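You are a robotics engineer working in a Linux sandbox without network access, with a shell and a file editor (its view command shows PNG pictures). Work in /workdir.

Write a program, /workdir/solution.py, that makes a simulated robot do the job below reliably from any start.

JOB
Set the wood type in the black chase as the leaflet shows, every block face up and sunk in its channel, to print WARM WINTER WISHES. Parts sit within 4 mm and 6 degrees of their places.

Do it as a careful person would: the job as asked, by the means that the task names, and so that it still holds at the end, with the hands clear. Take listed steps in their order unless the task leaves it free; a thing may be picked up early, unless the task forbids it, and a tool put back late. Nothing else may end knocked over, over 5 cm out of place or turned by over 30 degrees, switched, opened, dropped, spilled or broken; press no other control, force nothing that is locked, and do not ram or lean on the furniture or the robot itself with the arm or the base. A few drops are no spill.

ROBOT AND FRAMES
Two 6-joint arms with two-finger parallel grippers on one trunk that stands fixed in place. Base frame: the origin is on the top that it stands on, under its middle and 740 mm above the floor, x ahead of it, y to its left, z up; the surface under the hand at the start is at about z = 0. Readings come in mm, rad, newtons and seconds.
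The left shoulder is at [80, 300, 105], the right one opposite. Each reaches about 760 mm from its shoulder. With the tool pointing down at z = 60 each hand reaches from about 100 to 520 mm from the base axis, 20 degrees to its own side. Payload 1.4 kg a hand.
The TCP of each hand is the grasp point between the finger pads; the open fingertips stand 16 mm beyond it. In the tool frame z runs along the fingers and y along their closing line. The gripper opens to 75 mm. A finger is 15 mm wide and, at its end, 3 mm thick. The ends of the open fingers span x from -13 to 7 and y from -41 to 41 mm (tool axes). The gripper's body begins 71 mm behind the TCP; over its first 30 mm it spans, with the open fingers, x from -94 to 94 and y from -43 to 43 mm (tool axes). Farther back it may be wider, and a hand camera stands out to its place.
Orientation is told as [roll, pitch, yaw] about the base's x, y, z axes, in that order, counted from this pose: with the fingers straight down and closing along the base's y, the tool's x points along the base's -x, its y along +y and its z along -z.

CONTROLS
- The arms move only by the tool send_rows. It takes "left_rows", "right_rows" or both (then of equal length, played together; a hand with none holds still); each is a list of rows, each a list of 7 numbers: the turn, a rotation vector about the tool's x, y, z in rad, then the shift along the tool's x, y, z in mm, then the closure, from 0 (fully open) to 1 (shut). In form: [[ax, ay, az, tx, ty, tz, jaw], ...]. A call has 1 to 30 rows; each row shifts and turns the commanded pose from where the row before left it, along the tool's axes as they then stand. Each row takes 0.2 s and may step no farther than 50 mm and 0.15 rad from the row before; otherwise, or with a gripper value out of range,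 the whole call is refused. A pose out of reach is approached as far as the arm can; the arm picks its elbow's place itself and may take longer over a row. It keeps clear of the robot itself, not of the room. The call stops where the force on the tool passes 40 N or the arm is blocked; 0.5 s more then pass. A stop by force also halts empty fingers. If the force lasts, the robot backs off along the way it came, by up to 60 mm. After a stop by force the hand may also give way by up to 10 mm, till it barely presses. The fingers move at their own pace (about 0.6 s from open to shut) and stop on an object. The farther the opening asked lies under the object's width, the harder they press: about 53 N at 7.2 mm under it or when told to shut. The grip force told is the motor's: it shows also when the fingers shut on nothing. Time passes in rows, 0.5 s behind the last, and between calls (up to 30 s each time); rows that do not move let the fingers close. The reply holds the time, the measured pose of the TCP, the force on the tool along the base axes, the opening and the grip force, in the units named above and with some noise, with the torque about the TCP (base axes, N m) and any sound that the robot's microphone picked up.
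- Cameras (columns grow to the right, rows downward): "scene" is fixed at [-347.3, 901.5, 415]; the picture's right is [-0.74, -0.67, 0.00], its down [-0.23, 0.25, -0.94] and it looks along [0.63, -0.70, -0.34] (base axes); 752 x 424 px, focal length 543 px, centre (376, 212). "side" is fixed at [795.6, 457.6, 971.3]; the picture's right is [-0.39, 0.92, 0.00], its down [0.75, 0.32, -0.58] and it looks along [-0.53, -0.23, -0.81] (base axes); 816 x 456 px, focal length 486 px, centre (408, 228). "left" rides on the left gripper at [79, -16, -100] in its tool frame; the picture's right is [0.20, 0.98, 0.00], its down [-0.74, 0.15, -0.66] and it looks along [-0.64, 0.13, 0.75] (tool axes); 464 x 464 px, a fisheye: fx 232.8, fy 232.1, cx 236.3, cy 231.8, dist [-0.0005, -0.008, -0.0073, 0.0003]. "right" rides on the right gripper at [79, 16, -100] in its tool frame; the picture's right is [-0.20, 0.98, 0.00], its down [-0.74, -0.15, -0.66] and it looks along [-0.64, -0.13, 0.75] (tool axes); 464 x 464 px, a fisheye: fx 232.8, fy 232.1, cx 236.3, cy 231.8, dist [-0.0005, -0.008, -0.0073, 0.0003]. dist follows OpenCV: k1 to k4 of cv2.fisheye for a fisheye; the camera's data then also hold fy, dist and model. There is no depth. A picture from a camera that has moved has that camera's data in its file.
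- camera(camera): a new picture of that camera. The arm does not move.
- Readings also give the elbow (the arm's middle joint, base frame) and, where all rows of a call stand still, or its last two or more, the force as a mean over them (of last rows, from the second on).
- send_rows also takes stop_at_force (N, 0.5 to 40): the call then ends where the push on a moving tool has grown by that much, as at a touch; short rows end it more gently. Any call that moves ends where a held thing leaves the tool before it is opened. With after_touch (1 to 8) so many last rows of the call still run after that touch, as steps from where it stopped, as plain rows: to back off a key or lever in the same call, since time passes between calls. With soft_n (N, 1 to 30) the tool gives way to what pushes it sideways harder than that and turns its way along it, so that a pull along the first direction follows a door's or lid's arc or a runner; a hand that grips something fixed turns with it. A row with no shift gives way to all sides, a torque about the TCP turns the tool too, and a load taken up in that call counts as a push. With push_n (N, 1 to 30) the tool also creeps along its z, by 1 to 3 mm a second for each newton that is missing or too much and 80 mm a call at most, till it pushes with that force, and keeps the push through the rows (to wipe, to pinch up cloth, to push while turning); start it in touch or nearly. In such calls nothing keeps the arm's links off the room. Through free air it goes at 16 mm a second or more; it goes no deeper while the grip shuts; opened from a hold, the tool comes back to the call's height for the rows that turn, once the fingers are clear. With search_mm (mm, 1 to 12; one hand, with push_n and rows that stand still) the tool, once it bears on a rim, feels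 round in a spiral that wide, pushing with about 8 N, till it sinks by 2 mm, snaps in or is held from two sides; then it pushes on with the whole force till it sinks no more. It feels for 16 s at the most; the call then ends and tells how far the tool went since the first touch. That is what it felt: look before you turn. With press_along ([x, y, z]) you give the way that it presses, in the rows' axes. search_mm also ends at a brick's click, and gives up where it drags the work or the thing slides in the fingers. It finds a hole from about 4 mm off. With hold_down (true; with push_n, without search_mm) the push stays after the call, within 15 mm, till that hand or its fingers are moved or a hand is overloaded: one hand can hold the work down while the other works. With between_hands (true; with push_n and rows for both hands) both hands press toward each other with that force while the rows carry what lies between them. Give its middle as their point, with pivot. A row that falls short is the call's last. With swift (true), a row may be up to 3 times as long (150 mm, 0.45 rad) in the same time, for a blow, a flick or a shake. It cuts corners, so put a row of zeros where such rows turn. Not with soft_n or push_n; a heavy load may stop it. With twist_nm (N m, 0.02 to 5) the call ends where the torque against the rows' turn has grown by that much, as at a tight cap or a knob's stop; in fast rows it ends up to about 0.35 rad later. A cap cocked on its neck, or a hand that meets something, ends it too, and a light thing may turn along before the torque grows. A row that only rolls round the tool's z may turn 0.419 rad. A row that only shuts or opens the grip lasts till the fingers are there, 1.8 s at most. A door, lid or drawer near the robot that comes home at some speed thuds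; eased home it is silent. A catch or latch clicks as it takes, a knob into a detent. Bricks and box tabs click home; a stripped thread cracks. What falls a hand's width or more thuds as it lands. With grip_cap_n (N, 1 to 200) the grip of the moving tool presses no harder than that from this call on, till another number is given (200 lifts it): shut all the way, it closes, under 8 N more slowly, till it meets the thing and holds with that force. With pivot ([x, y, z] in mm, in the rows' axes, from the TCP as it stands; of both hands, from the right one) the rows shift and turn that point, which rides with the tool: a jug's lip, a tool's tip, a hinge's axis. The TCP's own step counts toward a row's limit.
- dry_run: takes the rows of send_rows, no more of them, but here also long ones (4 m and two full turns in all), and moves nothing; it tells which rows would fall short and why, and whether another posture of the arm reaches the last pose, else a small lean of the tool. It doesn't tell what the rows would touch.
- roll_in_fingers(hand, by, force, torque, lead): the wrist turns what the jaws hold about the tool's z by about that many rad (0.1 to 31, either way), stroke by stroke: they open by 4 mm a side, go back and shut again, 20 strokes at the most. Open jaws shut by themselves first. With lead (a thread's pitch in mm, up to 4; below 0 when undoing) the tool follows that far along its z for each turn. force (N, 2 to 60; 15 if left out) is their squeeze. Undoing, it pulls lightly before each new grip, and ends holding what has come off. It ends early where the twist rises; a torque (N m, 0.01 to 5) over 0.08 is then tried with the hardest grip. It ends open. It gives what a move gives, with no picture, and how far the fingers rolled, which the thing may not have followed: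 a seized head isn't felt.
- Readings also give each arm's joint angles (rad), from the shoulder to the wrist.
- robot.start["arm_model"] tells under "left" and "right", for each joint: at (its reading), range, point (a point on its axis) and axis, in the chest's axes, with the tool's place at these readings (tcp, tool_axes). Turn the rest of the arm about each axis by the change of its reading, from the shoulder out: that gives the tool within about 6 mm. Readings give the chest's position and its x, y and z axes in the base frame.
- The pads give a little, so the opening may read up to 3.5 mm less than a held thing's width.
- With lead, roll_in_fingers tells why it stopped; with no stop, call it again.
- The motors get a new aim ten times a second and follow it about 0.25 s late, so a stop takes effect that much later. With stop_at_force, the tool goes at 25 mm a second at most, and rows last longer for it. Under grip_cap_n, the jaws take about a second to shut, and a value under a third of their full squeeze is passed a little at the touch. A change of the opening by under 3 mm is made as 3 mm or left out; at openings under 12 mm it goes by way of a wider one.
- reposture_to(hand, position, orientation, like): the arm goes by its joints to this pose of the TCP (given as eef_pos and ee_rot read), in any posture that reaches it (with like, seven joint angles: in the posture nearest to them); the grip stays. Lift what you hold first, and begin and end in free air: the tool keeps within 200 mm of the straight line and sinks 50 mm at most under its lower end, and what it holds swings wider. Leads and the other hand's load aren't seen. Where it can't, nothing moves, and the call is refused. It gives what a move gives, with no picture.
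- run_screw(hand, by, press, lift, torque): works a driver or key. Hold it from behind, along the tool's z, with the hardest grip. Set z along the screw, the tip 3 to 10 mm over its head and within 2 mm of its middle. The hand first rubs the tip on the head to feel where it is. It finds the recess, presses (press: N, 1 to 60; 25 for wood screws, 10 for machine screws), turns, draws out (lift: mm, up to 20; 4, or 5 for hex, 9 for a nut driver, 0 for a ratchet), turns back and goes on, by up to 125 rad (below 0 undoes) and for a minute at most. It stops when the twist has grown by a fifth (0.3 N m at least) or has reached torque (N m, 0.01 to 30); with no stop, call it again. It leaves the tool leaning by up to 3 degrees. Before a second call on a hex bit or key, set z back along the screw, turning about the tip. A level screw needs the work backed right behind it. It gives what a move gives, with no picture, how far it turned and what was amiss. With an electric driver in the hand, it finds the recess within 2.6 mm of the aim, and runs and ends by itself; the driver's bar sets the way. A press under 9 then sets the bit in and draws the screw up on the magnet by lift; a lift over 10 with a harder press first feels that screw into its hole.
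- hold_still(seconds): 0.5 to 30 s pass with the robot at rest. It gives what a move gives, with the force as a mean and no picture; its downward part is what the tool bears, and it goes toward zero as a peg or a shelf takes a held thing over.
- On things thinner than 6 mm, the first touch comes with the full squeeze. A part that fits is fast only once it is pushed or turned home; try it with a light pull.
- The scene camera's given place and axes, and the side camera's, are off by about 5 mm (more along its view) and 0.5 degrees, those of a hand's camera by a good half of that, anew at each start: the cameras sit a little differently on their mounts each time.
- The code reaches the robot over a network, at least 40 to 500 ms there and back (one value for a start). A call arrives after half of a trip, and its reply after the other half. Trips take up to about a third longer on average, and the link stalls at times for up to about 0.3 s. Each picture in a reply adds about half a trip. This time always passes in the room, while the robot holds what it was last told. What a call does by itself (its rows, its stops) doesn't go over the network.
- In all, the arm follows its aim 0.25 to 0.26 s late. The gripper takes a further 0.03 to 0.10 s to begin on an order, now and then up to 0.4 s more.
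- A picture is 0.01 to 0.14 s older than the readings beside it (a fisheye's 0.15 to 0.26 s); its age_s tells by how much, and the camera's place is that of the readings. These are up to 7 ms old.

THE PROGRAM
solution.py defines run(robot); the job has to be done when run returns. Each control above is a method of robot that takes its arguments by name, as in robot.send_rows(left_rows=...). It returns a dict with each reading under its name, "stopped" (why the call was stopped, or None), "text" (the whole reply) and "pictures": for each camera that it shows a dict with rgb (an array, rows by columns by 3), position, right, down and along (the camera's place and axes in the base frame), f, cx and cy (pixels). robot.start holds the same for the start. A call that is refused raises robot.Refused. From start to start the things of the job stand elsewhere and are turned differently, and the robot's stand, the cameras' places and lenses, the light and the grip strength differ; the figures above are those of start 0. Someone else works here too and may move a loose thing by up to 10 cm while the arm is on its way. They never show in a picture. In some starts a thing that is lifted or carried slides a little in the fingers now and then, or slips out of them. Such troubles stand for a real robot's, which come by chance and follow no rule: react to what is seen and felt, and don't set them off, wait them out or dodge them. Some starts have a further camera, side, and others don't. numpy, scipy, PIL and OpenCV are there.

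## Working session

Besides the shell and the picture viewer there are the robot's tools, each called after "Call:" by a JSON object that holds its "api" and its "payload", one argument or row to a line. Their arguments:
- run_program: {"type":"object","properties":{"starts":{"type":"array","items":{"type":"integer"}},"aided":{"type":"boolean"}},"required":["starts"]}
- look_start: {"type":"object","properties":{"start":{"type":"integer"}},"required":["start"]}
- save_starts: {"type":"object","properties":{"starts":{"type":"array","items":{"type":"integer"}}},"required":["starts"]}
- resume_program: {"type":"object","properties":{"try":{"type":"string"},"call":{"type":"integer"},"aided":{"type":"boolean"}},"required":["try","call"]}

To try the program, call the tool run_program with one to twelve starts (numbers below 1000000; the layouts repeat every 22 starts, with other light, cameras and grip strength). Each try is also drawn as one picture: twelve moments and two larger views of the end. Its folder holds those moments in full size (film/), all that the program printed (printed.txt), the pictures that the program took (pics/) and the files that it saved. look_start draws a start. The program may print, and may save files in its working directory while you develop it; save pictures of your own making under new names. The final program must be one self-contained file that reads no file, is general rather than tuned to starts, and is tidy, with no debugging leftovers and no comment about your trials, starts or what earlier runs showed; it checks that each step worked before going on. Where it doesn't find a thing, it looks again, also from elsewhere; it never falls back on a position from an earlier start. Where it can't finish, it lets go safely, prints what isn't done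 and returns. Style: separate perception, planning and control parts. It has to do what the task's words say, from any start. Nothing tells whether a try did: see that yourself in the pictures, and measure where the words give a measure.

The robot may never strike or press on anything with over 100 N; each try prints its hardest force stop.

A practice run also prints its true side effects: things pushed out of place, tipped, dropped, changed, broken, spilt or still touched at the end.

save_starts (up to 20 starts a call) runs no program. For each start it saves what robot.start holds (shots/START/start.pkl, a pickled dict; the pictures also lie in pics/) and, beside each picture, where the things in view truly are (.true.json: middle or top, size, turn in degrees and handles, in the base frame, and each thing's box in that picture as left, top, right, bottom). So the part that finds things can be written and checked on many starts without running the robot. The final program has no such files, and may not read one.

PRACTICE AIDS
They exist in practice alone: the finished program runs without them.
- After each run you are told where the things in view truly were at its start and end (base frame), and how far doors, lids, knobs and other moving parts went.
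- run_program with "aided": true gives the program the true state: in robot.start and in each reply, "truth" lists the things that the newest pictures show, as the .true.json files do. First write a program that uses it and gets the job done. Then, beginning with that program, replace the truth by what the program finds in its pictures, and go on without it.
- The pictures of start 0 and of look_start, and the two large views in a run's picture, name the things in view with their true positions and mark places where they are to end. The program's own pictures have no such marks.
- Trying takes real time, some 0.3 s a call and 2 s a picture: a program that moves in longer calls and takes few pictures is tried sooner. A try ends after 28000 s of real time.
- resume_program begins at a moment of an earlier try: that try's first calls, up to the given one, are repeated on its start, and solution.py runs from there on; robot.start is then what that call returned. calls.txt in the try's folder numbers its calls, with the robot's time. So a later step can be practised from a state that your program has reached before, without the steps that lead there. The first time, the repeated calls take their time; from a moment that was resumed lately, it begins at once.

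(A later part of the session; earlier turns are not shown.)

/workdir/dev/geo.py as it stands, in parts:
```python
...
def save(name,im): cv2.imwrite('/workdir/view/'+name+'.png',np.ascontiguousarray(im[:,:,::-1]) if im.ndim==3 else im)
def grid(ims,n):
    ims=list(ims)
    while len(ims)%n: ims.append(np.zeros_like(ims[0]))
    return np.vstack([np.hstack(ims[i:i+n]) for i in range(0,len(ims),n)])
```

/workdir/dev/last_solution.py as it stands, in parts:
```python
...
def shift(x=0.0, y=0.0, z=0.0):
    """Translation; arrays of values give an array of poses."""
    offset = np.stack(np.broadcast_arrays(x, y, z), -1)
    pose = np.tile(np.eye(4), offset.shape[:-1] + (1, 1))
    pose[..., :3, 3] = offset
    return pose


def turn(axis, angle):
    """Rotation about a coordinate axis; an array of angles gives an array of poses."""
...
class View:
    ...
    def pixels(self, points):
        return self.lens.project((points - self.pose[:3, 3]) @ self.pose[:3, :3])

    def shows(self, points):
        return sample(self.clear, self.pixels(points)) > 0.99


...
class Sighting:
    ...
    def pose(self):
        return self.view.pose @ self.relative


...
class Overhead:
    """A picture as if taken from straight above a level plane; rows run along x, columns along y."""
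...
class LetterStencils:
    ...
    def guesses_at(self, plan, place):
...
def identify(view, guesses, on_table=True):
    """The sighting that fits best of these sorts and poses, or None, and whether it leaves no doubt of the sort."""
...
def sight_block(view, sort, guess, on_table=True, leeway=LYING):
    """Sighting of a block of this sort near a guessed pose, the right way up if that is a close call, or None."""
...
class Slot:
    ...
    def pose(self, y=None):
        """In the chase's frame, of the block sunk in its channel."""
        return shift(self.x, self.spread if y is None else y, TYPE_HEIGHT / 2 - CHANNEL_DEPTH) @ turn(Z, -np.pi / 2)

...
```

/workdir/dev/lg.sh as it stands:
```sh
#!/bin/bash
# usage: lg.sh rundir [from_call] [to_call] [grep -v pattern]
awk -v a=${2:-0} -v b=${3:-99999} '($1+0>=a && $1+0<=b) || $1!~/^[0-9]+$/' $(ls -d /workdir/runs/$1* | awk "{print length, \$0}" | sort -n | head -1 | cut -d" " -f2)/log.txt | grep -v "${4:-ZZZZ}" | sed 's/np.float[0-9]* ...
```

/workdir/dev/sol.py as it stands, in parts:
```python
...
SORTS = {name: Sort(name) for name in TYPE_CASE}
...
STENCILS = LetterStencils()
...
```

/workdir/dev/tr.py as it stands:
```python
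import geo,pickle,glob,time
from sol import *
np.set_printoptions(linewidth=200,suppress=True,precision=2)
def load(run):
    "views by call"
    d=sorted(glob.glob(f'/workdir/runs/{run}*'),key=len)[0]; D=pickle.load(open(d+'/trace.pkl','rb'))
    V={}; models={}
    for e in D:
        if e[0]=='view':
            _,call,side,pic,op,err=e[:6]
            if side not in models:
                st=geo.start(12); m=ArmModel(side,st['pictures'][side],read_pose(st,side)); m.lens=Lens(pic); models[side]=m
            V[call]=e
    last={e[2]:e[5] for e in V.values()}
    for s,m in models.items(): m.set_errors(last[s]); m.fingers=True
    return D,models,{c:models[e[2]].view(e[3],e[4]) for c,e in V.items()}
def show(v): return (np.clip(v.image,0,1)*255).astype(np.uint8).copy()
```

View /workdir/view/a.png

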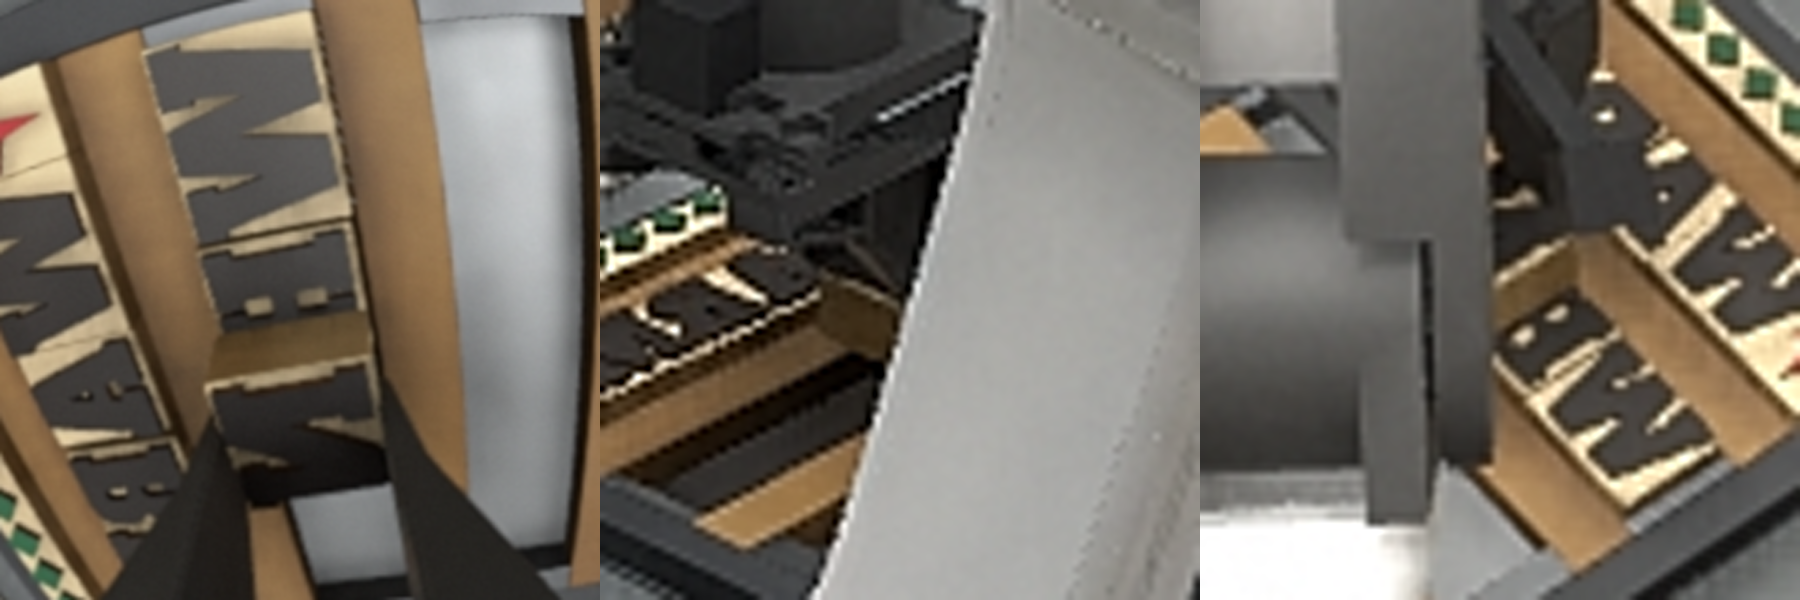

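```bash
cd /workdir/dev; for s in 32 23; do grep " block \|study" ../runs/011_start$s/log.txt | grep -v "PLAN\|SETB" | cut -c1-150 | head -48 | awk 'NR<=60'; done; cat ../src/d_fit.py
```

```text
  14   30.5 study S missing ==**WWWARRMIINTEESH doubt 1535
  14   30.5 study SE?*R?R?A? missing ==*WWWARRMIINTEESH doubt 1483
  14   30.5 study S*R?R?A?TEI missing ==*WWWARRMINESH doubt 1410
  14   30.5 study S*R?A?TEIH? missing ==*WWWARRMINESH doubt 1407
  16   42.6 study S*R?TEIH?=WW?SIR missing =*WWARMNEH doubt 1154
  18   48.2 study S*R?TEI=WSIRWR?R missing =*WAMNEH doubt 1015
  20   55.5 study S*TEI=WSIRWR?R=W*AR?I missing MNEH doubt 845
  23   66.3 study S*TEI=WSIRWR?R=W*AR?I missing MNEH doubt 754
  32   91.5 study S*TEI=WSIRWR?R=W*AR?I missing MNEH doubt 751
  32   91.5 study S*TEI=WSIRWR?R=W*AR?I missing MNEH doubt 751
  32   91.5 study S*TEI=WSIRWR?R=W*AR?I missing MNEH doubt 749
  32   91.5 study S*TEI=WSIRWR?R=W*AR?I missing MNEH doubt 745
  34  101.5 study S*TEI=WSIRWR?R=W*AINE missing MH doubt 518
  36  106.0 study S*TEI=WSIRWR?R=W*AINE missing MH doubt 423
  38  109.9 study S*TEI=WSIRWR?R=W*AINE missing MH doubt 360
  40  115.9 study S*TEI=WSIRWR=W*AINEM missing H doubt 309
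  43  125.1 study S*TEI=WSIRWR=W*AINEM missing H doubt 257
  45  130.8 study S*TEI=WSIRWR=W*AINEM missing H doubt 241
  47  136.2 study S*TEI=WSIRWR=W*AINEM missing H doubt 183
  49  141.2 study S*TEI=WSIRWR=W*AINEM missing H doubt 175
  51  145.9 study S*TEI=WSIRWR=W*AINEM missing H doubt 168
  55  159.8 study S*TEI=WSIRWR=W*AINEM missing H doubt 141
  57  166.6 study S*TEI=WSIRWR=W*AINEM missing H doubt 119
  59  173.3 study S*TEI=WSIRWR=W*AINEM missing H doubt 114
  61  178.1 study S*TEI=WSIRWR=W*AINEM missing H doubt 108
  63  183.4 study S*TEI=WSIRWR=W*AINEM missing H doubt 93
  66  195.8 study S*TEI=WSIRWR=W*AINEM missing H doubt 89
  68  200.0 study S*TEI=WSIRWR=W*AINEM missing H doubt 82
  70  205.8 study S*TEI=WSIRWR=W*AINEM missing H doubt 79
  72  213.3 study S*TEI=WSIRWR=W*AINEM missing H doubt 77
  74  217.4 study S*TEI=WSIRWR=W*AINEM missing H doubt 76
  76  220.8 study S*TEI=WSIRWR=W*AINEM missing H doubt 76
  78  225.1 study S*TEI=WSIRWR=W*AINEM missing H doubt 75
  80  232.5 study S*TEI=WSIRWR=W*AINEM missing H doubt 74
  83  245.0 study S*TEI=WSIRWR=W*AINEM missing H doubt 73
  85  248.9 study S*TEI=WSIRWR=W*AINEM missing H doubt 70
  87  252.4 study S*TEI=WSIRWR=W*AINEM missing H doubt 62
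  87  252.4 block S True (162.7 -119.5 11.5 | 0.0 0.0 80.2) 5 [0.07 0.07 0.08 0.08 0.07]
  87  252.4 block * True (268.9 -143.2 11.5 | 0.0 0.0 81.4) 8 [0.05 0.05 0.06 0.06 0.06 0.05 0.06 0.07]
  87  252.4 block T True (73.3 -6.9 11.5 | 0.0 0.0 179.8) 4 [0.07 0.07 0.05 0.07]
  87  252.4 block E True (121.6 192.0 11.5 | 0.0 0.0 -89.9) 2 [0.05 0.07]
  87  252.4 block I True (220.6 241.1 11.5 | 0.0 0.0 -112.9) 5 [0.06 0.13 0.14 0.14 0.09]
  87  252.4 block = True (439.4 384.2 11.5 | 0.0 0.0 74.2) 6 [0.05 0.06 0.06 0.08 0.08 0.06]
  87  252.4 block W True (537.2 331.3 11.5 | 0.0 0.0 -112.0) 6 [0.08 0.07 0.08 0.08 0.08 0.07]
  87  252.4 block S True (261.7 408.7 11.5 | 0.0 0.0 -70.7) 4 [0.07 0.07 0.07 0.07]
  87  252.4 block I True (331.7 432.8 11.5 | 0.0 0.0 153.9) 5 [0.07 0.06 0.07 0.05 0.09]
  87  252.4 block R True (326.3 298.9 11.5 | 0.0 0.0 136.7) 7 [0.07 0.07 0.07 0.06 0.06 0.07 0.06]
  87  252.4 block W True (311.3 201.8 11.5 | 0.0 0.0 139.9) 2 [0.07 0.09]
  14   30.8 study I?A? missing ==**WWWARRMIINTEESSH doubt 1684
  14   30.8 study I?A?S?E missing ==**WWWARRMIINTESSH doubt 1612
  14   30.8 study A?S?E*T missing ==*WWWARRMIINESSH doubt 1541
  14   30.8 study S?E*TR?I?E missing ==*WWWARRMIINSSH doubt 1509
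  16   43.7 study S?E*TR?I?E=*ASR?R? missing =WWWRRMIINSH doubt 1242
  18   49.7 study S?E*TR?I?E=*ASR? missing =WWWRRMIINSH doubt 1082
  20   55.5 study E*TR?I?E=*ASR?SR? missing =WWWRRMIINH doubt 929
  22   60.0 study E*TR?E=*ASR?SR?WNI missing =WWRRMIH doubt 842
  31   88.9 study E*TR?E=*ASR?SR?WNI missing =WWRRMIH doubt 836
  31   88.9 study E*TR?E=*ASR?SR?WNI missing =WWRRMIH doubt 834
  31   88.9 study E*TR?E=*ASR?SR?WNI missing =WWRRMIH doubt 805
  31   88.9 study E*TR?E=*ASR?SR?WNI missing =WWRRMIH doubt 801
  33   97.2 study E*TE=*ASR?SWNI=?WWMHRIR missing = doubt 558
  35  102.8 study E*TE=*ASR?SWNIWWMHRIR= missing  doubt 433
  35  102.8 block E True (254.1 -76.7 11.5 | 0.0 0.0 -88.8) 3 [0.07 0.07 0.08]
  35  102.8 block * True (450.4 -107.4 11.5 | 0.0 0.0 112.8) 2 [0.06 0.07]
  35  102.8 block T True (445.4 -30.6 11.5 | 0.0 0.0 -148.2) 1 [0.06]
  35  102.8 block E True (425.3 335.7 11.5 | 0.0 0.0 -60.8) 2 [0.06 0.09]
  35  102.8 block = True (399.6 -280.7 11.5 | 0.0 0.0 -57.2) 1 [0.07]
  35  102.8 block * True (298.1 -276.8 11.5 | 0.0 0.0 35.4) 2 [0.07 0.07]
  35  102.8 block A True (232.2 -183.5 11.5 | 0.0 0.0 38.1) 2 [0.07 0.05]
  35  102.8 block S True (511.0 -234.4 11.5 | 0.0 0.0 -123.5) 1 [0.08]
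  35  102.8 block R False (448.0 -462.9 11.5 | 0.0 0.0 -70.5) 1 [0.19]
  35  102.8 block S True (172.4 237.4 11.5 | 0.0 0.0 -89.2) 2 [0.07 0.09]
  35  102.8 block W True (351.9 -66.7 11.5 | 0.0 0.0 114.3) 1 [0.06]
  35  102.8 block N True (31.4 -111.6 11.5 | 0.0 0.0 -107.4) 1 [0.07]
  35  102.8 block I True (105.5 -169.5 11.5 | 0.0 0.0 1.9) 1 [0.06]
  35  102.8 block W True (470.7 480.6 11.5 | 0.0 0.0 -72.3) 1 [0.09]
  35  102.8 block W True (342.4 362.9 11.5 | 0.0 0.0 -97.7) 2 [0.07 0.1 ]
  35  102.8 block M True (195.3 406.3 11.5 | 0.0 0.0 4.4) 1 [0.08]
  35  102.8 block H True (155.8 517.0 11.5 | 0.0 0.0 -49.3) 1 [0.09]
  35  102.8 block R True (277.2 451.0 11.5 | 0.0 0.0 153.4) 1 [0.08]
  35  102.8 block I True (391.4 494.2 11.5 | 0.0 0.0 57.8) 1 [0.08]
  35  102.8 block R True (311.6 510.1 11.5 | 0.0 0.0 116.0) 1 [0.09]
  35  102.8 block = True (539.6 383.5 11.5 | 0.0 0.0 -0.5) 1 [0.09]
 364  738.0 study E*T=*ASR?SWNIWWMHRIR=E missing  doubt 412

# ======================================================================================
# Perception
# ======================================================================================

class Lens:
    """The fisheye of a hand camera."""

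    def __init__(self, picture):
        self.focal = np.array([picture["f"], picture["fy"]])
        self.centre = np.array([picture["cx"], picture["cy"]])
        self.distortion = np.r_[np.asarray(picture["dist"])[::-1], 1.0]
        self.size = np.array(picture["rgb"].shape[1::-1])
        offsets = (np.stack(np.meshgrid(*map(np.arange, self.size)), -1) - self.centre) / self.focal
        angle = radius = norm(offsets, axis=-1, keepdims=True) + 1e-9
        for _ in range(5):
            angle = radius / np.polyval(self.distortion, angle ** 2)
        self.rays = np.concatenate([offsets * np.sin(angle) / radius, np.cos(angle)], -1)

    def project(self, points):
        radius = np.hypot(points[..., :1], points[..., 1:2]) + 1e-9
        angle = np.minimum(np.arctan2(radius, points[..., 2:]), 1.6)
        return points[..., :2] * (angle * np.polyval(self.distortion, angle ** 2) / radius) * self.focal + self.centre


@dataclass(eq=False)
class View:
    """A picture of a hand camera."""
    side: str
    lens: Lens
    image: np.ndarray
    clear: np.ndarray  # 1 where the picture shows the room, 0 where it shows the hand
    joints: np.ndarray  # as read
    pose: np.ndarray  # of the camera, as well as it is known

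    def pixels(self, points):
        return self.lens.project((points - self.pose[:3, 3]) @ self.pose[:3, :3])

    def shows(self, points):
        return sample(self.clear, self.pixels(points)) > 0.99


def sample(image, pixels, interpolation=cv2.INTER_LINEAR):
    """The image's values at these pixels; 0 outside it."""
    flat = np.float32(pixels).reshape(-1, 2)
    padded = np.pad(flat, ((0, 256 - len(flat) % 256), (0, 0))).reshape(-1, 256, 2)
    values = cv2.remap(image, padded, None, interpolation).reshape((-1,) + image.shape[2:])
    return values[:len(flat)].reshape(pixels.shape[:-1] + image.shape[2:])


def blur(image, sigma):
    return cv2.GaussianBlur(image, (0, 0), sigma) if sigma else image


# ---- Blocks: draw the block as the camera would see it, compare, and adjust its pose ----

BACKDROP, END, FLANK, UNDERSIDE, SHOULDER, WALL, FACE = range(7)
FINE = 4  # drawing is done this much finer than the picture
SOFTNESS = 0.7  # of the pictures, in pixels
SHADOW_WIDTH = {True: 10.0, False: 4.0}  # of the soft edges of shadows in mm, on the table and under the hand
CAREFUL = (2.5, 2.5, 1.5, 1.5, 1.5, 0.7, 0.7, 0.7, 0, 0, 0)  # added blur, round by round


class Sort:
    """One kind of block. Its frame: origin in the middle, x along the line, y to the letter's head, z face up."""

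    def __init__(self, name):
        self.name = name
        self.width, ink, outlines = TYPE_CASE[name]
        self.is_border = name == "="
        self.depth = BORDER_DEPTH if self.is_border else LINE_DEPTH
        self.half = np.array([self.width, self.depth, TYPE_HEIGHT]) / 2
        self.outlines = [np.reshape(outline, (-1, 2)) for outline in outlines]
        self.glyph = [spaced(np.insert(outline, 2, self.half[Z], 1), 9, closed=True) for outline in self.outlines]
        foot = self.half * [(1, 1, -1), (-1, 1, -1), (-1, -1, -1), (1, -1, -1)]
        top = foot + (0, 0, TYPE_HEIGHT - RELIEF)
        self.corners = np.vstack([foot, foot * (1, 1, -1)])
        faces = [(UNDERSIDE, (0, 0, -1), foot), (SHOULDER, (0, 0, 1), top)]
        for i, normal in enumerate([(0, 1, 0), (-1, 0, 0), (0, -1, 0), (1, 0, 0)]):
            faces.append((END if i % 2 else FLANK, normal, [top[i], top[i - 3], foot[i - 3], foot[i]]))
        self.faces = [(part, np.array(normal), spaced(corners, 9, closed=True)) for part, normal, corners in faces]
        self.colours = np.array([TABLE_GREY, SHADED_WOOD, SHADED_WOOD, PALE_WOOD, PALE_WOOD, SHADED_WOOD, ink])

    def draw(self, lens, pose, corner, size):
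        """How much of each pixel of a window each part of the block covers; the pose is in the camera's frame."""
        def trace(points):
            return np.int32(np.round(((lens.project(carry(pose, points)) - corner + 0.5) * FINE - 0.5) * 8))

        eye = inv(pose)[:3, 3]
        parts = np.zeros(size[::-1] * FINE, np.uint8)
        for part, normal, outline in self.faces:
            if normal @ (eye - outline[0]) > 0:
                cv2.fillPoly(parts, [trace(outline)], part, shift=3)
        if eye[Z] > self.half[Z]:
            ends = [(trace(outline - (0, 0, RELIEF)), trace(outline)) for outline in self.glyph]
            for level in (0, 0.25, 0.5, 0.75, 1):
                layer = [np.int32(low + (high - low) * level) for low, high in ends]
                cv2.fillPoly(parts, layer, FACE if level == 1 else WALL, shift=3)
        cover = [cv2.resize(cv2.compare(parts, part, cv2.CMP_EQ), tuple(size), interpolation=cv2.INTER_AREA)
                 for part in range(len(self.colours))]
        return np.dstack(cover) / np.float32(255)


SORTS = {name: Sort(name) for name in TYPE_CASE}


@dataclass
class Sighting:
    """A thing's pose in the frame of a camera."""
    view: View
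    relative: np.ndarray
    covariance: np.ndarray  # of a step in the thing's frame
    misfit: float
    sort: Sort = None
    share: float = 1.0  # how much of the thing the picture shows

    @property
    def pose(self):
        return self.view.pose @ self.relative


def compare_block(view, sort, relative, softening, on_table):
    """The block as drawn, in the colours and shade that fit best, and its difference from the picture.

    Off the table only its top is drawn, among whatever colours the picture shows round that.
    """
    outline = view.lens.project(carry(relative, np.vstack([face[2] for face in sort.faces])))
    margin = 4 + 2 * softening if on_table else 7 + 3 * softening
    corner = np.clip(outline.min(0) - margin, 0, view.lens.size).astype(int)
    size = np.clip(outline.max(0) + margin + 1, 0, view.lens.size).astype(int) - corner
    if size.min() < 8:
        return None
    window = np.s_[corner[1]:corner[1] + size[1], corner[0]:corner[0] + size[0]]
    cover = blur(sort.draw(view.lens, relative, corner, size), np.hypot(SOFTNESS, softening))
    image, clear = blur(view.image[window], softening), blur(view.clear[window], softening) > 0.9
    wanted, ground = cover[..., BACKDROP] < 0.98, 0
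    if not on_table:
        around = cover[..., :SHOULDER].sum(-1, keepdims=True)
        outside = np.float32(around > 0.97) * clear[..., None]
        near = blur(outside, 1 + softening)
        ground = around * blur(image * outside, 1 + softening) / (near[..., None] + 1e-6)
        wanted, clear = around[..., 0] < 0.9, clear & ((around[..., 0] < 0.03) | (near > 0.005))
        cover[..., :SHOULDER] = 0
    used, image = wanted & clear, image - ground
    if used.sum() < 60:
        return None
    weight, shade = np.float32(used), np.ones(used.shape + (1,), np.float32)
    reach = max(SHADOW_WIDTH[on_table] * view.lens.focal[0] / norm(relative[:3, 3]), 4 * softening)
    for _ in range(2):
        basis = (cover * shade)[used]
        weighted = basis.T * weight[used]
        colours = np.linalg.solve(weighted @ basis + 2 * np.eye(len(sort.colours)),
                                  weighted @ image[used] + 2 * sort.colours)
        flat = cover @ np.float32(colours)
        shade = ((blur(weight * (flat * image).sum(-1), reach) + 1e-3)
                 / (blur(weight * (flat * flat).sum(-1), reach) + 1e-3))[..., None]
        contrast = norm(colours[SHOULDER]) * 0.7
        difference = (flat * shade - image) / contrast
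        weight = np.float32(used / (1 + (difference ** 2).sum(-1) / 0.15 ** 2))
    oddness = norm(chroma(colours) - chroma(sort.colours), axis=1)[[SHOULDER, FACE]].max()
    dullness = max(0.0, 0.7 * ink_contrast(sort.colours) - ink_contrast(colours))
    misfit = np.sqrt((difference[used] ** 2).sum(-1).mean()) + dullness + max(0.0, oddness - 0.12)
    drawn = (flat * shade + ground) / contrast
    return drawn, difference, weight, view.lens.rays[window], misfit, used.sum() / wanted.sum()


def ink_contrast(colours):
    return norm(colours[SHOULDER] - colours[FACE]) / norm(colours[SHOULDER])


def chroma(colours):
    return colours / np.maximum(colours.sum(-1, keepdims=True), 1e-3)


def fit_block(view, sort, guess, leeway, on_table=True, rounds=CAREFUL):
    """Sighting of a block near a guessed pose, from which it may differ by the leeway (a step in its own frame)."""
    start = relative = inv(view.pose) @ guess
    prior = np.diag(1 / np.square(leeway))
    for softening in rounds:
        compared = compare_block(view, sort, relative, softening, on_table)
        if compared is None:
            return None
        drawn, difference, weight, rays, misfit, share = compared
        used = weight > 0
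        eye, rays = inv(relative)[:3, 3], rays[used] @ relative[:3, :3]
        high = sort.half - (0, 0, RELIEF / 2)
        points = np.clip(eye + rays * box_crossing(eye, rays, -sort.half, high)[0][:, None], -sort.half, high)
        flow = pixel_flow(view.lens, relative, points)
        down, right = (slope[used][..., None] for slope in np.gradient(drawn, axis=(0, 1)))
        jacobian = -(right * flow[:, None, 0] + down * flow[:, None, 1]).reshape(-1, 6)
        weighted = jacobian.T * np.repeat(weight[used], 3) / 0.15 ** 2 / (3 + 8 * softening ** 2)
        information = weighted @ jacobian
        pull = weighted @ difference[used].ravel() + prior @ to_step(inv(start) @ relative)
        relative = relative @ to_pose(-np.linalg.solve(information + prior, pull))
    return Sighting(view, relative, inv(information + prior / 100), misfit, sort, share)


def pixel_flow(lens, relative, points):
    """How the pixels of a thing's points move with a step of the thing: an array of points x 2 x 6."""
    seen = carry(relative, points)
    pixels = lens.project(seen)
    flow = np.stack([(lens.project(seen + 0.01 * axis) - pixels) / 0.01 for axis in relative[:3, :3].T], -1)
    return np.concatenate([flow, np.cross(points[:, None], flow)], -1)
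```

```bash
cd /workdir/dev; W=150 ./lg.sh 011_start32 382 406 "study\|open\| mv"; cat > t2.py <<'E'
from tr import *
import sys
D,M,V=load('011_start32')
ims=[]
P=shift(220.6,241.1,11.5)@turn(Z,np.radians(-112.9))
for c,v in V.items():
    if c>400: break
    ray=P[:3,3]-v.pose[:3,3]
    if norm(ray[:2])<-1.1*ray[2] and v.shows(P[None,:3,3]+(0,0,11))[0]:
        plan=Overhead(v,STENCILS.HEIGHT,2,1.2*(v.pose[2,3]-22))
        g=STENCILS.guesses_at(plan,np.r_[P[:2,3],22])
        r,sure=identify(v,g)
        f=sight_block(v,SORTS['I'],P)
        print(c,v.side,round(norm(ray)),[s.name for s,_ in g],r and (r.sort.name,round(r.misfit,3),round(r.share,2)),sure,'I:',f and (round(f.misfit,3),round(f.share,2)))
        x,y=np.int32(v.pixels(P[:3,3])); im=np.pad(show(v),((60,60),(60,60),(0,0)))
        ims.append(cv2.resize(im[y:y+120,x:x+120],(300,300),interpolation=cv2.INTER_CUBIC))
geo.save('a',geo.grid(ims,4))
E
python3 t2.py
```

```text
 382 819.8 PLAN I of WINTER ('left', 'set', (0.1), '(221.3 241.5 11.5 | 0.0 0.0 -113.3)', '->', '(328.0 -14.8 15.2 | 0.0 0.0 -89.6)', 'grip', '(1.0 0.
 385 827.2 sight I ((0.209), (1.0), '(0.9 0.2 0.9 | 0.8 2.8 1.7)')
 391 838.1 sight I ((0.211), (0.95), '(0.4 0.2 1.2 | -1.6 -5.8 1.0)')
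 391 838.1 sight I ((0.212), (0.95), '(0.4 -0.0 -0.0 | -0.6 -1.9 0.4)')
 391 838.1 sight I ((0.192), (0.95), '(0.5 -0.0 0.2 | -0.8 -5.1 0.1)')
 391 838.1 held I True (-0.5 0.1 1.4 | -2.2 0.7 0.9) nominal (-0.0 0.1 2.1 | -2.2 0.7 0.9)
 391 838.1 chase ((0.01), (0.37), '(-2.0 5.4 -0.5 | 0.1 0.6 -0.1)')
 400 852.8 chase ((0.03), (0.33), '(0.4 -1.2 0.0 | -0.1 1.0 -0.0)')
 400 852.8 sight I None
 400 852.8 sight I None
 400 852.8 sight I None
 402 857.3 chase ((0.04), (0.2), '(1.3 -2.9 -6.3 | -1.1 1.5 -0.7)')
 402 857.3 sight I None
 402 857.3 sight I ((0.142), (0.93), '(1.0 0.3 -0.3 | 2.1 -5.4 -1.3)')
 402 857.3 sight I ((0.166), (0.94), '(-0.0 -0.0 0.3 | -0.3 0.2 -0.3)')
 404 862.5 chase ((0.1), (0.17), '(0.9 4.1 -0.3 | -0.4 -0.2 1.3)')
 404 862.5 sight I ((0.087), (0.96), '(1.4 -1.1 -0.7 | -2.2 7.4 -0.0)')
 404 862.5 SETBACK <run_path>.Setback: the block does not sit in its place
 406 865.0 PLAN I of WINTER ('left', 'set', (1.2), '(327.9 -9.8 18.8 | 0.6 -15.8 -91.0)', '->', '(329.0 -9.4 15.2 | 0.0 0.0 -89.2)', 'grip', '(-0.7 0.
12 left 285 ['I', 'E', 'E', 'S', 'R', 'R', 'H', 'I'] ('H', np.float64(0.069), np.float64(0.73)) False I: (np.float64(0.088), np.float64(1.0))
16 left 310 ['H', 'R', 'R', 'E', 'I', 'E', 'N', 'S'] ('H', np.float64(0.063), np.float64(1.0)) True I: (np.float64(0.144), np.float64(1.0))
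18 left 310 ['H', 'R', 'R', 'E', 'I', 'M', 'E', 'N'] ('H', np.float64(0.063), np.float64(1.0)) True I: (np.float64(0.141), np.float64(1.0))
40 right 334 ['H', 'R', 'R', 'E', 'S', 'E', 'S', 'I'] ('H', np.float64(0.051), np.float64(0.82)) True I: (np.float64(0.091), np.float64(0.73))
55 left 346 ['H', 'R', 'R', 'N', 'E', 'M', 'M', 'E'] ('H', np.float64(0.057), np.float64(1.0)) True I: (np.float64(0.138), np.float64(1.0))
80 right 267 ['H', 'R', 'R', 'E', 'N', 'H', 'N', 'E'] ('H', np.float64(0.075), np.float64(1.0)) True I: (np.float64(0.091), np.float64(1.0))
204 left 182 ['H', 'R', 'R', 'H', 'E', 'N', 'M', 'E'] ('H', np.float64(0.089), np.float64(1.0)) True I: (np.float64(0.145), np.float64(1.0))
318 left 147 ['H', 'R', 'R', 'I', 'E', 'E', 'I', 'H'] ('H', np.float64(0.122), np.float64(1.0)) True I: (np.float64(0.184), np.float64(1.0))
324 left 190 ['H', 'R', 'R', 'E', 'E', 'H', 'N', 'N'] ('H', np.float64(0.092), np.float64(1.0)) True I: (np.float64(0.217), np.float64(1.0))
332 left 198 ['H', 'E', 'R', 'R', 'E', 'N', 'S', 'H'] ('H', np.float64(0.076), np.float64(0.93)) True I: (np.float64(0.11), np.float64(1.0))
385 left 166 ['H', 'H', 'R', 'R', 'E', 'E', 'M', 'M'] ('H', np.float64(0.112), np.float64(1.0)) True I: (np.float64(0.21), np.float64(1.0))
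```

```bash
cd /workdir/dev; grep -n "SETBACK" ../runs/011_start{23,25,26,30}/log.txt | cut -c1-160
```

```text
../runs/011_start23/log.txt:428: 294  612.7 SETBACK <run_path>.Setback: the block does not sit in its place
../runs/011_start23/log.txt:630: 436  876.2 SETBACK <run_path>.Setback: the left arm stopped short: out of reach
../runs/011_start23/log.txt:640: 443  890.1 SETBACK <run_path>.Setback: the right arm stopped short: out of reach
../runs/011_start23/log.txt:647: 448  901.9 SETBACK <run_path>.Setback: the left arm stopped short: out of reach
../runs/011_start23/log.txt:653: 451  905.3 SETBACK <run_path>.Setback: the left arm stopped short: out of reach
../runs/011_start25/log.txt:100:  58  223.9 SETBACK <run_path>.Setback: the fingers did not get down beside the block
../runs/011_start25/log.txt:291: 199  564.0 SETBACK <run_path>.Setback: the right arm stopped short: out of reach
../runs/011_start25/log.txt:297: 202  571.8 SETBACK <run_path>.Setback: the right arm stopped short: out of reach
../runs/011_start25/log.txt:338: 235  640.8 SETBACK <run_path>.Setback: the block does not go in
../runs/011_start26/log.txt:302: 211  482.7 SETBACK <run_path>.Setback: the fingers did not get down beside the block
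../runs/011_start26/log.txt:554: 399  819.9 SETBACK <run_path>.Setback: the block in the fingers cannot be made out
../runs/011_start30/log.txt:326: 224  583.0 SETBACK <run_path>.Setback: the block does not go in
../runs/011_start30/log.txt:372: 258  641.5 SETBACK <run_path>.Setback: the fingers did not get down beside the block
../runs/011_start30/log.txt:382: 268  660.7 SETBACK <run_path>.Setback: the fingers did not get down beside the block
../runs/011_start30/log.txt:392: 278  680.0 SETBACK <run_path>.Setback: the fingers did not get down beside the block
../runs/011_start30/log.txt:398: 282  687.5 SETBACK <run_path>.Setback: the right arm stopped short: out of reach
../runs/011_start30/log.txt:404: 285  692.5 SETBACK <run_path>.Setback: the right arm stopped short: out of reach
../runs/011_start30/log.txt:413: 291  704.8 SETBACK <run_path>.Setback: the right arm stopped short: out of reach
../runs/011_start30/log.txt:419: 295  711.8 SETBACK <run_path>.Setback: the right arm stopped short: out of reach
```

```bash
cd /workdir/dev; W=170 ./lg.sh 011_start23 275 312 "study\|open"; echo;  W=170 ./lg.sh 011_start30 198 280 "study\|open"
```

```text
 275 577.1 mv l 5 [394. 496. 32.] err [1.7 0.4 4.2] [-2 -6 -9 6 1 -3] F [0.0, -0.4, 1.6] w 51.9 
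 276 578.2 mv l 1 [393. 495. 30.] err [1.7 0.4 3.8] [-2 -8 -5 1 1 -4] F [0.8, -0.5, 2.1] w 51.9 T
 277 579.3 mv l 1 [392. 495. 27.] err [1.3 0.2 2.2] [-2 -2 -6 3 2 2] F [-1.1, -1.0, 0.9] w 51.9 T
 279 582.4 mv l 6 [393. 496. 66.] err [1. 0.5 0.1] [ 0 7 -11 6 -1 0] F [-1.4, -2.1, -2.4] w 33.0 
 280 588.3 mv l 24 [329. 82. 65.] err [-2.3 -1. -1. ] [ -1 -7 12 -9 -10 -3] F [1.2, -0.9, -1.2] w 33.0 
 281 588.3 sight I ((0.189), (0.96), '(1.7 0.3 -0.4 | -0.0 -9.7 -0.1)')
 281 588.3 sight I ((0.188), (0.95), '(1.2 0.3 0.2 | -0.0 -6.2 0.1)')
 281 588.3 sight I ((0.155), (0.95), '(0.4 0.3 0.1 | 0.2 -5.6 0.1)')
 281 588.3 held I True (0.2 0.5 -0.3 | -0.2 2.9 -0.0) nominal (-0.0 0.5 0.0 | -0.2 2.9 -0.0)
 281 588.3 chase ((0.01), (0.37), '(-0.0 -1.0 1.0 | 0.1 0.2 -0.2)')
 282 591.4 mv l 4 [329. 87. 48.] err [-1.4 0.5 -1.3] [-4 -5 12 -9 6 -7] F [0.9, 0.1, 1.5] w 33.0 T
 283 592.4 mv l 1 [329. 89. 48.] err [-1.7 2.4 -2.2] [-1 -4 15 -7 5 -1] F [-1.7, 2.3, -1.0] w 33.0 T
 284 593.5 mv l 1 [331. 87. 49.] err [-0.9 1.6 -1.7] [-1 -3 11 -6 5 1] F [-2.9, 3.1, -1.0] w 33.0 T
 285 597.3 mv l 15 [332. 87. 33.] err [ 1.2 -0.1 -0.9] [ -2 -1 5 -11 8 -2] F [-2.9, 2.6, 0.1] w 33.0 T
 286 599.0 mv l 4 [331. 84. 35.] err [-0.4 3.3 0.6] [ 1 0 0 11 11 -1] F [1.9, -2.2, 0.1] w 33.0 T
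 288 601.6 mv l 4 [331. 84. 55.] err [-0.4 0.5 -1.4] [ 0 1 4 -3 0 1] F [0.2, -0.6, -1.8] w 46.0 T
 290 602.9 chase ((0.0), (0.34), '(0.4 0.7 1.0 | -0.2 0.4 0.2)')
 290 602.9 sight I ((0.193), (0.95), '(2.6 -0.9 0.5 | -2.5 -16.8 -0.2)')
 290 602.9 sight I ((0.201), (0.96), '(1.4 0.6 -5.1 | 0.7 -2.5 0.5)')
 290 602.9 sight I ((0.188), (0.96), '(3.1 0.3 -1.4 | -0.5 -11.1 -0.2)')
 291 607.3 mv l 7 [357. 36. 91.] err [-1.8 1.6 -1.8] [-1 -5 14 -5 2 0] F [4.6, -3.4, 0.4] w 75.0 
 292 607.3 chase ((0.0), (0.26), '(0.6 -1.2 1.4 | -0.1 0.0 0.0)')
 292 607.3 sight I None
 292 607.3 sight I None
 292 607.3 sight I None
 293 612.7 mv l 16 [421. 123. 92.] err [-1. -1.3 -1.5] [-2 3 1 0 -3 -3] F [-1.7, 0.4, -0.7] w 75.0 
 294 612.7 chase ((0.0), (0.25), '(1.0 2.0 -0.2 | -0.4 -0.0 0.3)')
 294 612.7 sight I None
 294 612.7 sight I ((0.124), (0.98), '(-1.9 0.5 -3.5 | 2.8 5.0 -0.5)')
 294 612.7 sight I ((0.125), (0.98), '(-1.2 -1.3 -1.9 | -5.5 3.1 -0.5)')
 294 612.7 SETBACK <run_path>.Setback: the block does not sit in its place
 295 614.8 mv l 2 [421. 123. 92.] err [0.1 0.1 0. ] [0 0 0 0 0 0] F [-1.6, 1.1, -0.9] w 75.0 T
 296 615.6 PLAN I of WINTER ('left', 'set', (0.7), '(334.1 83.3 12.9 | 3.9 -19.2 -89.7)', '->', '(333.7 84.9 15.2 | 0.0 0.0 90.6)', 'grip', '(-1.0 0.0 15.0 | 180.0 0.0 -0
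 297 619.8 mv l 15 [332. 88. 57.] err [-1.1 -1.2 -0.5] [-3 -2 6 -6 -4 -8] F [1.8, 0.0, -0.1] w 75.0 
 298 619.8 sight I ((0.132), (0.96), '(1.7 -2.4 2.7 | -1.0 9.4 -1.0)')
 300 623.1 mv l 4 [330. 87. 35.] err [-0.6 0.8 4. ] [ 7 -12 0 8 -12 8] F [-2.7, 3.6, 3.0] w 51.9 T
 301 624.2 mv l 1 [331. 86. 34.] err [-0.4 0.2 5.6] [ 6 -14 -4 11 -12 7] F [-2.1, 3.9, 3.5] w 51.9 T
 302 625.3 mv l 1 [330. 86. 34.] err [-0.6 0.2 6.9] [ 7 -18 -4 14 -15 10] F [-0.6, 3.6, 7.8] w 51.9 T
 304 628.3 mv l 6 [330. 85. 70.] err [-1.6 0.2 -1.7] [-7 -3 6 -3 12 -1] F [-0.5, -0.3, -2.1] w 33.0 
 306 635.9 mv l 29 [333. 85. 70.] err [-0.6 -0.5 0.2] [-2 -2 2 -2 -1 -6] F [-1.5, 1.9, -0.7] w 33.0 
 307 635.9 sight I ((0.152), (0.96), '(-3.1 -0.4 -2.6 | -0.6 13.3 -1.5)')
 307 635.9 sight I ((0.168), (0.96), '(-2.8 -0.5 -1.5 | -0.4 12.4 -0.7)')
 307 635.9 sight I ((0.17), (0.96), '(-1.7 -0.5 -1.7 | -0.3 5.0 -0.1)')
 307 635.9 held I True (-3.1 -0.4 -2.6 | -0.6 13.3 -1.5) nominal (-4.6 -0.4 -6.0 | -0.6 13.3 -1.5)
 307 635.9 chase ((0.0), (0.4), '(-2.3 -1.7 0.5 | 0.3 0.4 -0.5)')
 308 638.8 mv l 4 [329. 85. 56.] err [-0.8 -0.4 1. ] [-2 -3 0 2 -1 -2] F [1.0, 0.5, 1.5] w 33.0 T
 309 642.7 mv l 15 [331. 84. 41.] err [ 0.2 -1.6 0.8] [-2 -1 -4 0 -2 0] F [-3.7, 3.8, -0.5] w 33.0 T
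 310 644.4 mv l 4 [330. 82. 41.] err [-0.8 2.2 1. ] [ 3 -1 0 9 -1 2] F [2.0, -2.9, -0.1] w 33.0 T
 312 646.9 mv l 3 [330. 82. 55.] err [-0. 0.2 -0.8] [ 1 1 1 -2 -2 -1] F [0.4, -0.1, -1.8] w 46.0 T

 199 533.5 mv r 5 [ 174. -273. 30.] err [ 3.8 -0. 2.5] [ 18 30 -28 5 0 -44] F [-0.8, 0.1, 1.2] w 51.8 
 200 534.8 mv r 1 [ 173. -273. 29.] err [ 4.3 -0.3 3.2] [ 12 13 -23 2 3 -44] F [1.5, -0.1, 0.4] w 51.8 T
 201 536.0 mv r 1 [ 172. -274. 28.] err [ 4.2 -1.3 2.6] [ 14 13 -22 0 -4 -42] F [2.2, 0.2, 0.4] w 51.8 T
 203 539.6 mv r 6 [ 179. -275. 71.] err [ 7.3 -1.2 3.1] [ -2 19 -26 -3 1 0] F [-0.6, 1.2, -2.8] w 32.9 
 204 545.5 mv r 23 [386. -78. 72.] err [-8.5 13.2 4.4] [ 43 -10 0 5 -5 -20] F [-3.3, -4.7, -1.2] w 32.9 
 205 545.5 sight * ((0.114), (0.97), '(1.8 -0.1 0.4 | 1.0 -2.5 -0.3)')
 205 545.5 held * True (1.8 -0.1 0.4 | 1.0 -2.5 -0.3) nominal (-0.1 -0.1 -0.4 | 1.0 -2.5 -0.3)
 205 545.5 chase ((0.02), (0.33), '(-1.0 -1.1 2.7 | -0.3 0.2 0.2)')
 206 548.1 mv r 4 [383. -77. 49.] err [-9.3 11.4 -1.9] [ 41 0 11 -3 -5 -12] F [2.3, 2.1, 1.1] w 32.9 T
 207 549.4 mv r 1 [385. -81. 49.] err [-10.9 12. -2.7] [ 43 0 13 -1 0 -13] F [-0.7, 0.2, -2.1] w 32.9 T
 208 550.6 mv r 1 [389. -83. 52.] err [-9.9 13.3 -0.5] [ 44 0 3 4 -1 -14] F [-1.8, -2.8, -1.6] w 32.9 T
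 209 554.7 mv r 15 [384. -87. 45.] err [-9.2 13.1 9.4] [ 45 -23 1 14 -4 -22] F [-4.9, -3.2, 1.1] w 32.9 T
 210 556.6 mv r 4 [384. -89. 69.] err [ 0.3 -1.6 1.9] [-4 -9 7 -3 1 -3] F [0.8, -0.1, -2.4] w 32.9 T
 211 558.7 mv r 4 [384. -79. 71.] err [-8.6 13.7 4.2] [ 45 -10 -1 4 -6 -12] F [-2.1, -1.6, -1.2] w 32.9 
 212 558.7 sight * ((0.113), (0.97), '(-0.7 0.2 0.9 | 0.1 1.9 0.0)')
 212 558.7 held * True (-0.7 0.2 0.9 | 0.1 1.9 0.0) nominal (-0.9 0.1 0.5 | 1.1 -0.7 -0.3)
 212 558.7 chase ((0.02), (0.34), '(0.3 -1.0 2.6 | -0.3 0.3 -0.4)')
 213 561.3 mv r 4 [385. -79. 48.] err [-8.8 10.7 -1.9] [ 38 -4 16 -9 -4 -14] F [1.2, 1.4, 1.6] w 32.9 T
 214 562.6 mv r 1 [387. -83. 51.] err [-9.5 11.4 -0.1] [ 40 -3 7 2 -3 -11] F [-0.1, -0.6, -0.1] w 32.9 T
 215 563.8 mv r 1 [391. -85. 51.] err [-7.9 12.5 0.1] [ 39 -3 5 -2 -1 -14] F [-0.7, 0.3, -0.4] w 32.9 T
 216 567.9 mv r 15 [386. -89. 44.] err [-8.2 12.5 9.8] [ 42 -21 -5 17 -3 -20] F [-5.0, -3.4, 2.1] w 32.9 T
 217 569.8 mv r 4 [387. -91. 67.] err [ 1.6 -2.1 1.2] [-7 2 -8 7 1 -4] F [0.7, 0.4, -1.9] w 32.9 T
 218 571.9 mv r 4 [387. -83. 70.] err [-7. 11.3 4.2] [ 38 -14 7 -2 -6 -17] F [-3.5, -3.6, -1.7] w 32.9 
 219 571.9 sight * ((0.113), (0.97), '(0.2 -0.0 -0.2 | 0.0 -0.4 0.0)')
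 219 571.9 held * True (0.2 -0.0 -0.2 | 0.0 -0.4 0.0) nominal (-0.7 0.1 0.2 | 1.2 -1.0 -0.3)
 219 571.9 chase ((0.02), (0.33), '(-0.1 0.6 2.3 | -0.3 0.2 0.0)')
 220 574.5 mv r 4 [385. -78. 49.] err [-8.6 11. -0.9] [ 38 -3 9 -3 -2 -13] F [0.6, 1.8, 1.4] w 32.9 T
 221 575.8 mv r 1 [388. -83. 50.] err [-8.9 10.8 -0.4] [ 37 -5 10 -1 -1 -13] F [-1.1, -1.7, -0.8] w 32.9 T
 222 577.0 mv r 1 [392. -85. 52.] err [-7.1 11.1 1.4] [ 35 -4 2 2 0 -15] F [-1.1, -2.4, -0.2] w 32.9 T
 223 581.1 mv r 15 [386. -88. 44.] err [-8.1 12.5 9.9] [ 41 -19 -9 20 -3 -18] F [-4.4, -2.2, 3.3] w 32.9 T
 224 583.0 mv r 4 [387. -90. 67.] err [ 1.4 -1.4 0.5] [-5 -1 0 -1 1 -3] F [0.1, 0.6, -2.0] w 32.9 T
 224 583.0 SETBACK <run_path>.Setback: the block does not go in
 225 584.5 mv r 2 [387. -90. 67.] err [0.1 0.1 0.1] [ 0 -1 1 -2 1 0] F [-0.7, 0.2, -2.3] w 32.9 T
 227 589.6 mv r 12 [387. 4. 63.] err [-0.9 -2.1 -3.6] [-2 5 5 1 1 8] F [2.4, 2.3, -0.7] w 32.9 
 228 589.6 sight * ((0.122), (0.97), '(0.5 -0.2 -1.0 | -0.0 0.1 0.7)')
 228 589.6 held * True (0.5 -0.2 -1.0 | -0.0 0.1 0.7) nominal (-0.1 -0.1 -0.8 | 1.1 -1.0 0.4)
 229 592.6 mv r 5 [387. 5. 30.] err [-0.6 -0.8 -0.5] [ 0 4 -6 8 1 12] F [-0.1, 0.0, 2.6] w 32.9 
 230 594.1 mv r 2 [388. 5. 30.] err [-0.1 -0.7 3. ] [ 0 -1 -11 16 -3 2] F [2.3, 3.0, 5.6] w 32.9 T
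 232 597.7 mv r 4 [387. 5. 52.] err [-0. 0.1 -4.4] [ 0 16 -9 7 0 -4] F [1.0, 0.7, -1.9] w 45.8 T
 233 599.2 PLAN * of *WARM* ('right', 'set', (0.2), '(390.5 4.0 11.5 | 0.0 0.0 149.9)', '->', '(394.0 -97.0 15.2 | 0.0 0.0 90.1)', 'grip', '(1.0 0.0 15.0 | 180.0 0.0 180.
 234 601.5 mv r 5 [392. 2. 55.] err [ 2.1 -2.1 -1. ] [-7 6 -6 5 1 -2] F [-3.8, -3.7, -1.3] w 74.9 
 235 601.5 sight * ((0.1), (1.0), '(-3.0 2.0 1.0 | -0.4 -1.3 -0.3)')
 237 606.0 mv r 5 [390. 1. 26.] err [-1.1 -0.6 -1.9] [1 3 2 1 0 2] F [-0.1, 1.7, 1.7] w 51.8 
 238 607.2 mv r 1 [393. 4. 30.] err [1.1 1.9 1.4] [ 0 2 -9 1 3 2] F [-1.3, -0.5, -1.1] w 51.8 T
 239 608.5 mv r 1 [392. 0. 26.] err [ 0.5 -0.6 -1.3] [-1 1 4 -5 -3 -3] F [2.5, 2.9, -0.5] w 51.8 T
 241 612.1 mv r 6 [391. -1. 62.] err [ 0.3 -0.5 -3.3] [-1 12 -7 6 0 -1] F [0.2, 0.9, -2.4] w 32.9 
 242 615.8 mv r 12 [393. -98. 63.] err [-1. -1.7 -2.4] [-4 9 -4 9 4 9] F [4.2, 3.3, 0.6] w 32.9 
 243 615.8 sight * ((0.154), (0.97), '(2.1 -0.5 0.6 | -0.2 -2.2 0.3)')
 243 615.8 sight * ((0.147), (0.97), '(-0.1 -0.1 -0.1 | -0.5 -0.4 -0.0)')
 243 615.8 sight * ((0.15), (0.96), '(0.3 -0.1 -0.0 | -0.1 0.2 0.1)')
 243 615.8 held * True (3.0 -0.8 -0.3 | -0.8 -0.8 0.2) nominal (3.8 -0.8 0.9 | -0.8 -0.8 0.2)
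 243 615.8 chase ((0.0), (0.28), '(1.2 0.6 1.8 | -0.2 -0.0 -0.1)')
 244 619.4 mv r 4 [393. -96. 47.] err [-1.1 -0.8 -2.2] [-1 10 -5 8 1 13] F [0.6, 0.2, 1.9] w 32.9 T
 245 620.7 mv r 1 [394. -96. 47.] err [-0.3 -0.9 -2.9] [-1 10 -3 4 -1 2] F [2.2, 0.8, 0.2] w 32.9 T
 246 621.9 mv r 1 [394. -95. 48.] err [-0.4 -0.1 -2.7] [-1 7 -1 0 4 2] F [3.0, 1.2, 0.3] w 32.9 T
 247 626.0 mv r 15 [395. -99. 35.] err [0.7 7.3 0.7] [ 4 0 -8 -11 22 5] F [-3.7, 0.1, 1.7] w 32.9 T
 248 627.3 mv r 1 [394. -97. 34.] err [-0.7 2.3 0.5] [ 0 -2 -2 -3 12 11] F [-7.0, -5.8, -0.7] w 32.9 T
 250 630.5 mv r 4 [394. -98. 55.] err [ 1.1 -0.7 -1.4] [ -1 13 -13 9 -5 0] F [-0.4, 0.1, -1.6] w 45.8 T
 252 631.9 chase ((0.0), (0.32), '(-0.3 0.6 2.3 | -0.4 0.1 0.3)')
 252 631.9 sight * ((0.085), (0.96), '(-3.5 -0.5 -2.3 | -0.6 0.1 -0.7)')
 252 631.9 SET * of *WARM* (-3.5 0.5 -2.3 | -0.6 0.1 179.3)
 252 631.9 JUSTIFY
 253 634.9 mv r 5 [ 396. -166. 56.] err [ 0.3 -1.6 -0.7] [-6 5 -4 4 2 4] F [5.2, 3.0, -0.1] w 74.9 
 254 634.9 chase ((0.0), (0.36), '(0.6 0.6 1.0 | -0.3 0.1 -0.1)')
 254 634.9 sight R ((0.104), (0.97), '(-0.2 -0.6 0.7 | -1.5 1.9 0.8)')
 256 639.0 mv r 4 [ 395. -166. 34.] err [-0.8 -2. 4.2] [ -2 -4 -10 19 -6 11] F [0.4, 0.7, 6.3] w 51.8 T
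 257 640.2 mv r 1 [ 395. -165. 34.] err [-1.6 -1.6 5.9] [ 1 -5 -15 27 -9 16] F [1.5, 0.5, 7.0] w 51.8 T
 258 641.5 mv r 1 [ 395. -166. 33.] err [-1.5 -2.8 7.1] [ -1 -7 -18 32 -10 20] F [1.2, 3.4, 7.9] w 51.8 T
 258 641.5 SETBACK <run_path>.Setback: the fingers did not get down beside the block
 259 643.4 mv r 4 [ 396. -166. 56.] err [ 1.3 -0.5 -0.7] [ -5 7 -7 5 7 -14] F [-0.3, 0.2, -2.2] w 51.8 T
 263 653.9 mv r 29 [ 397. -166. 57.] err [ 1.2 -0.2 0.6] [-2 -2 1 -3 2 11] F [3.2, 1.3, 0.8] w 74.9 
 264 653.9 chase ((0.0), (0.4), '(-0.1 1.5 0.4 | 0.1 0.2 -0.2)')
 264 653.9 sight R ((0.088), (0.97), '(1.8 -0.8 -0.8 | -2.7 -6.6 -0.8)')
 266 658.2 mv r 5 [ 397. -166. 34.] err [ 1.5 -0.8 5.8] [ -8 -12 -5 8 10 6] F [-3.6, -2.6, 2.5] w 51.8 T
 267 659.4 mv r 1 [ 397. -166. 34.] err [ 2.1 -1.2 7.8] [ -8 -17 -8 10 6 2] F [-2.5, -2.7, 6.0] w 51.8 T
 268 660.7 mv r 1 [ 397. -165. 34.] err [ 2.7 -1.4 9.8] [ -9 -21 -11 13 6 0] F [-3.1, -2.8, 7.6] w 51.8 T
 268 660.7 SETBACK <run_path>.Setback: the fingers did not get down beside the block
 269 662.6 mv r 4 [ 397. -164. 57.] err [-0.1 1.2 -0.4] [ 4 4 -4 1 -2 -4] F [-0.3, -0.7, -1.7] w 51.8 T
 273 673.2 mv r 29 [ 396. -165. 58.] err [ 0.5 -1.1 0.6] [-5 0 -3 2 2 4] F [-2.3, -1.4, -0.8] w 74.9 
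 274 673.2 chase ((0.0), (0.37), '(-0.8 0.1 0.6 | -0.3 0.2 0.5)')
 274 673.2 sight R ((0.093), (0.97), '(-2.5 0.7 0.2 | 2.2 6.6 0.9)')
 276 677.4 mv r 5 [ 395. -165. 35.] err [ 0.5 -2. 5.1] [ -4 -11 -6 12 -5 4] F [4.1, 2.7, 3.1] w 51.8 T
 277 678.7 mv r 1 [ 395. -164. 34.] err [-0.1 -1.4 6.6] [ 0 -17 -4 12 -7 0] F [-1.5, 0.1, 5.3] w 51.8 T
 278 680.0 mv r 1 [ 395. -164. 34.] err [-0.2 -1.5 8.5] [ 1 -21 -4 16 -10 0] F [-2.7, -2.6, 6.5] w 51.8 T
 278 680.0 SETBACK <run_path>.Setback: the fingers did not get down beside the block
 279 681.8 mv r 4 [ 394. -163. 57.] err [-0.7 0.9 -0.1] [-2 -3 3 -2 10 -1] F [0.4, -0.2, -2.7] w 51.8 T
```

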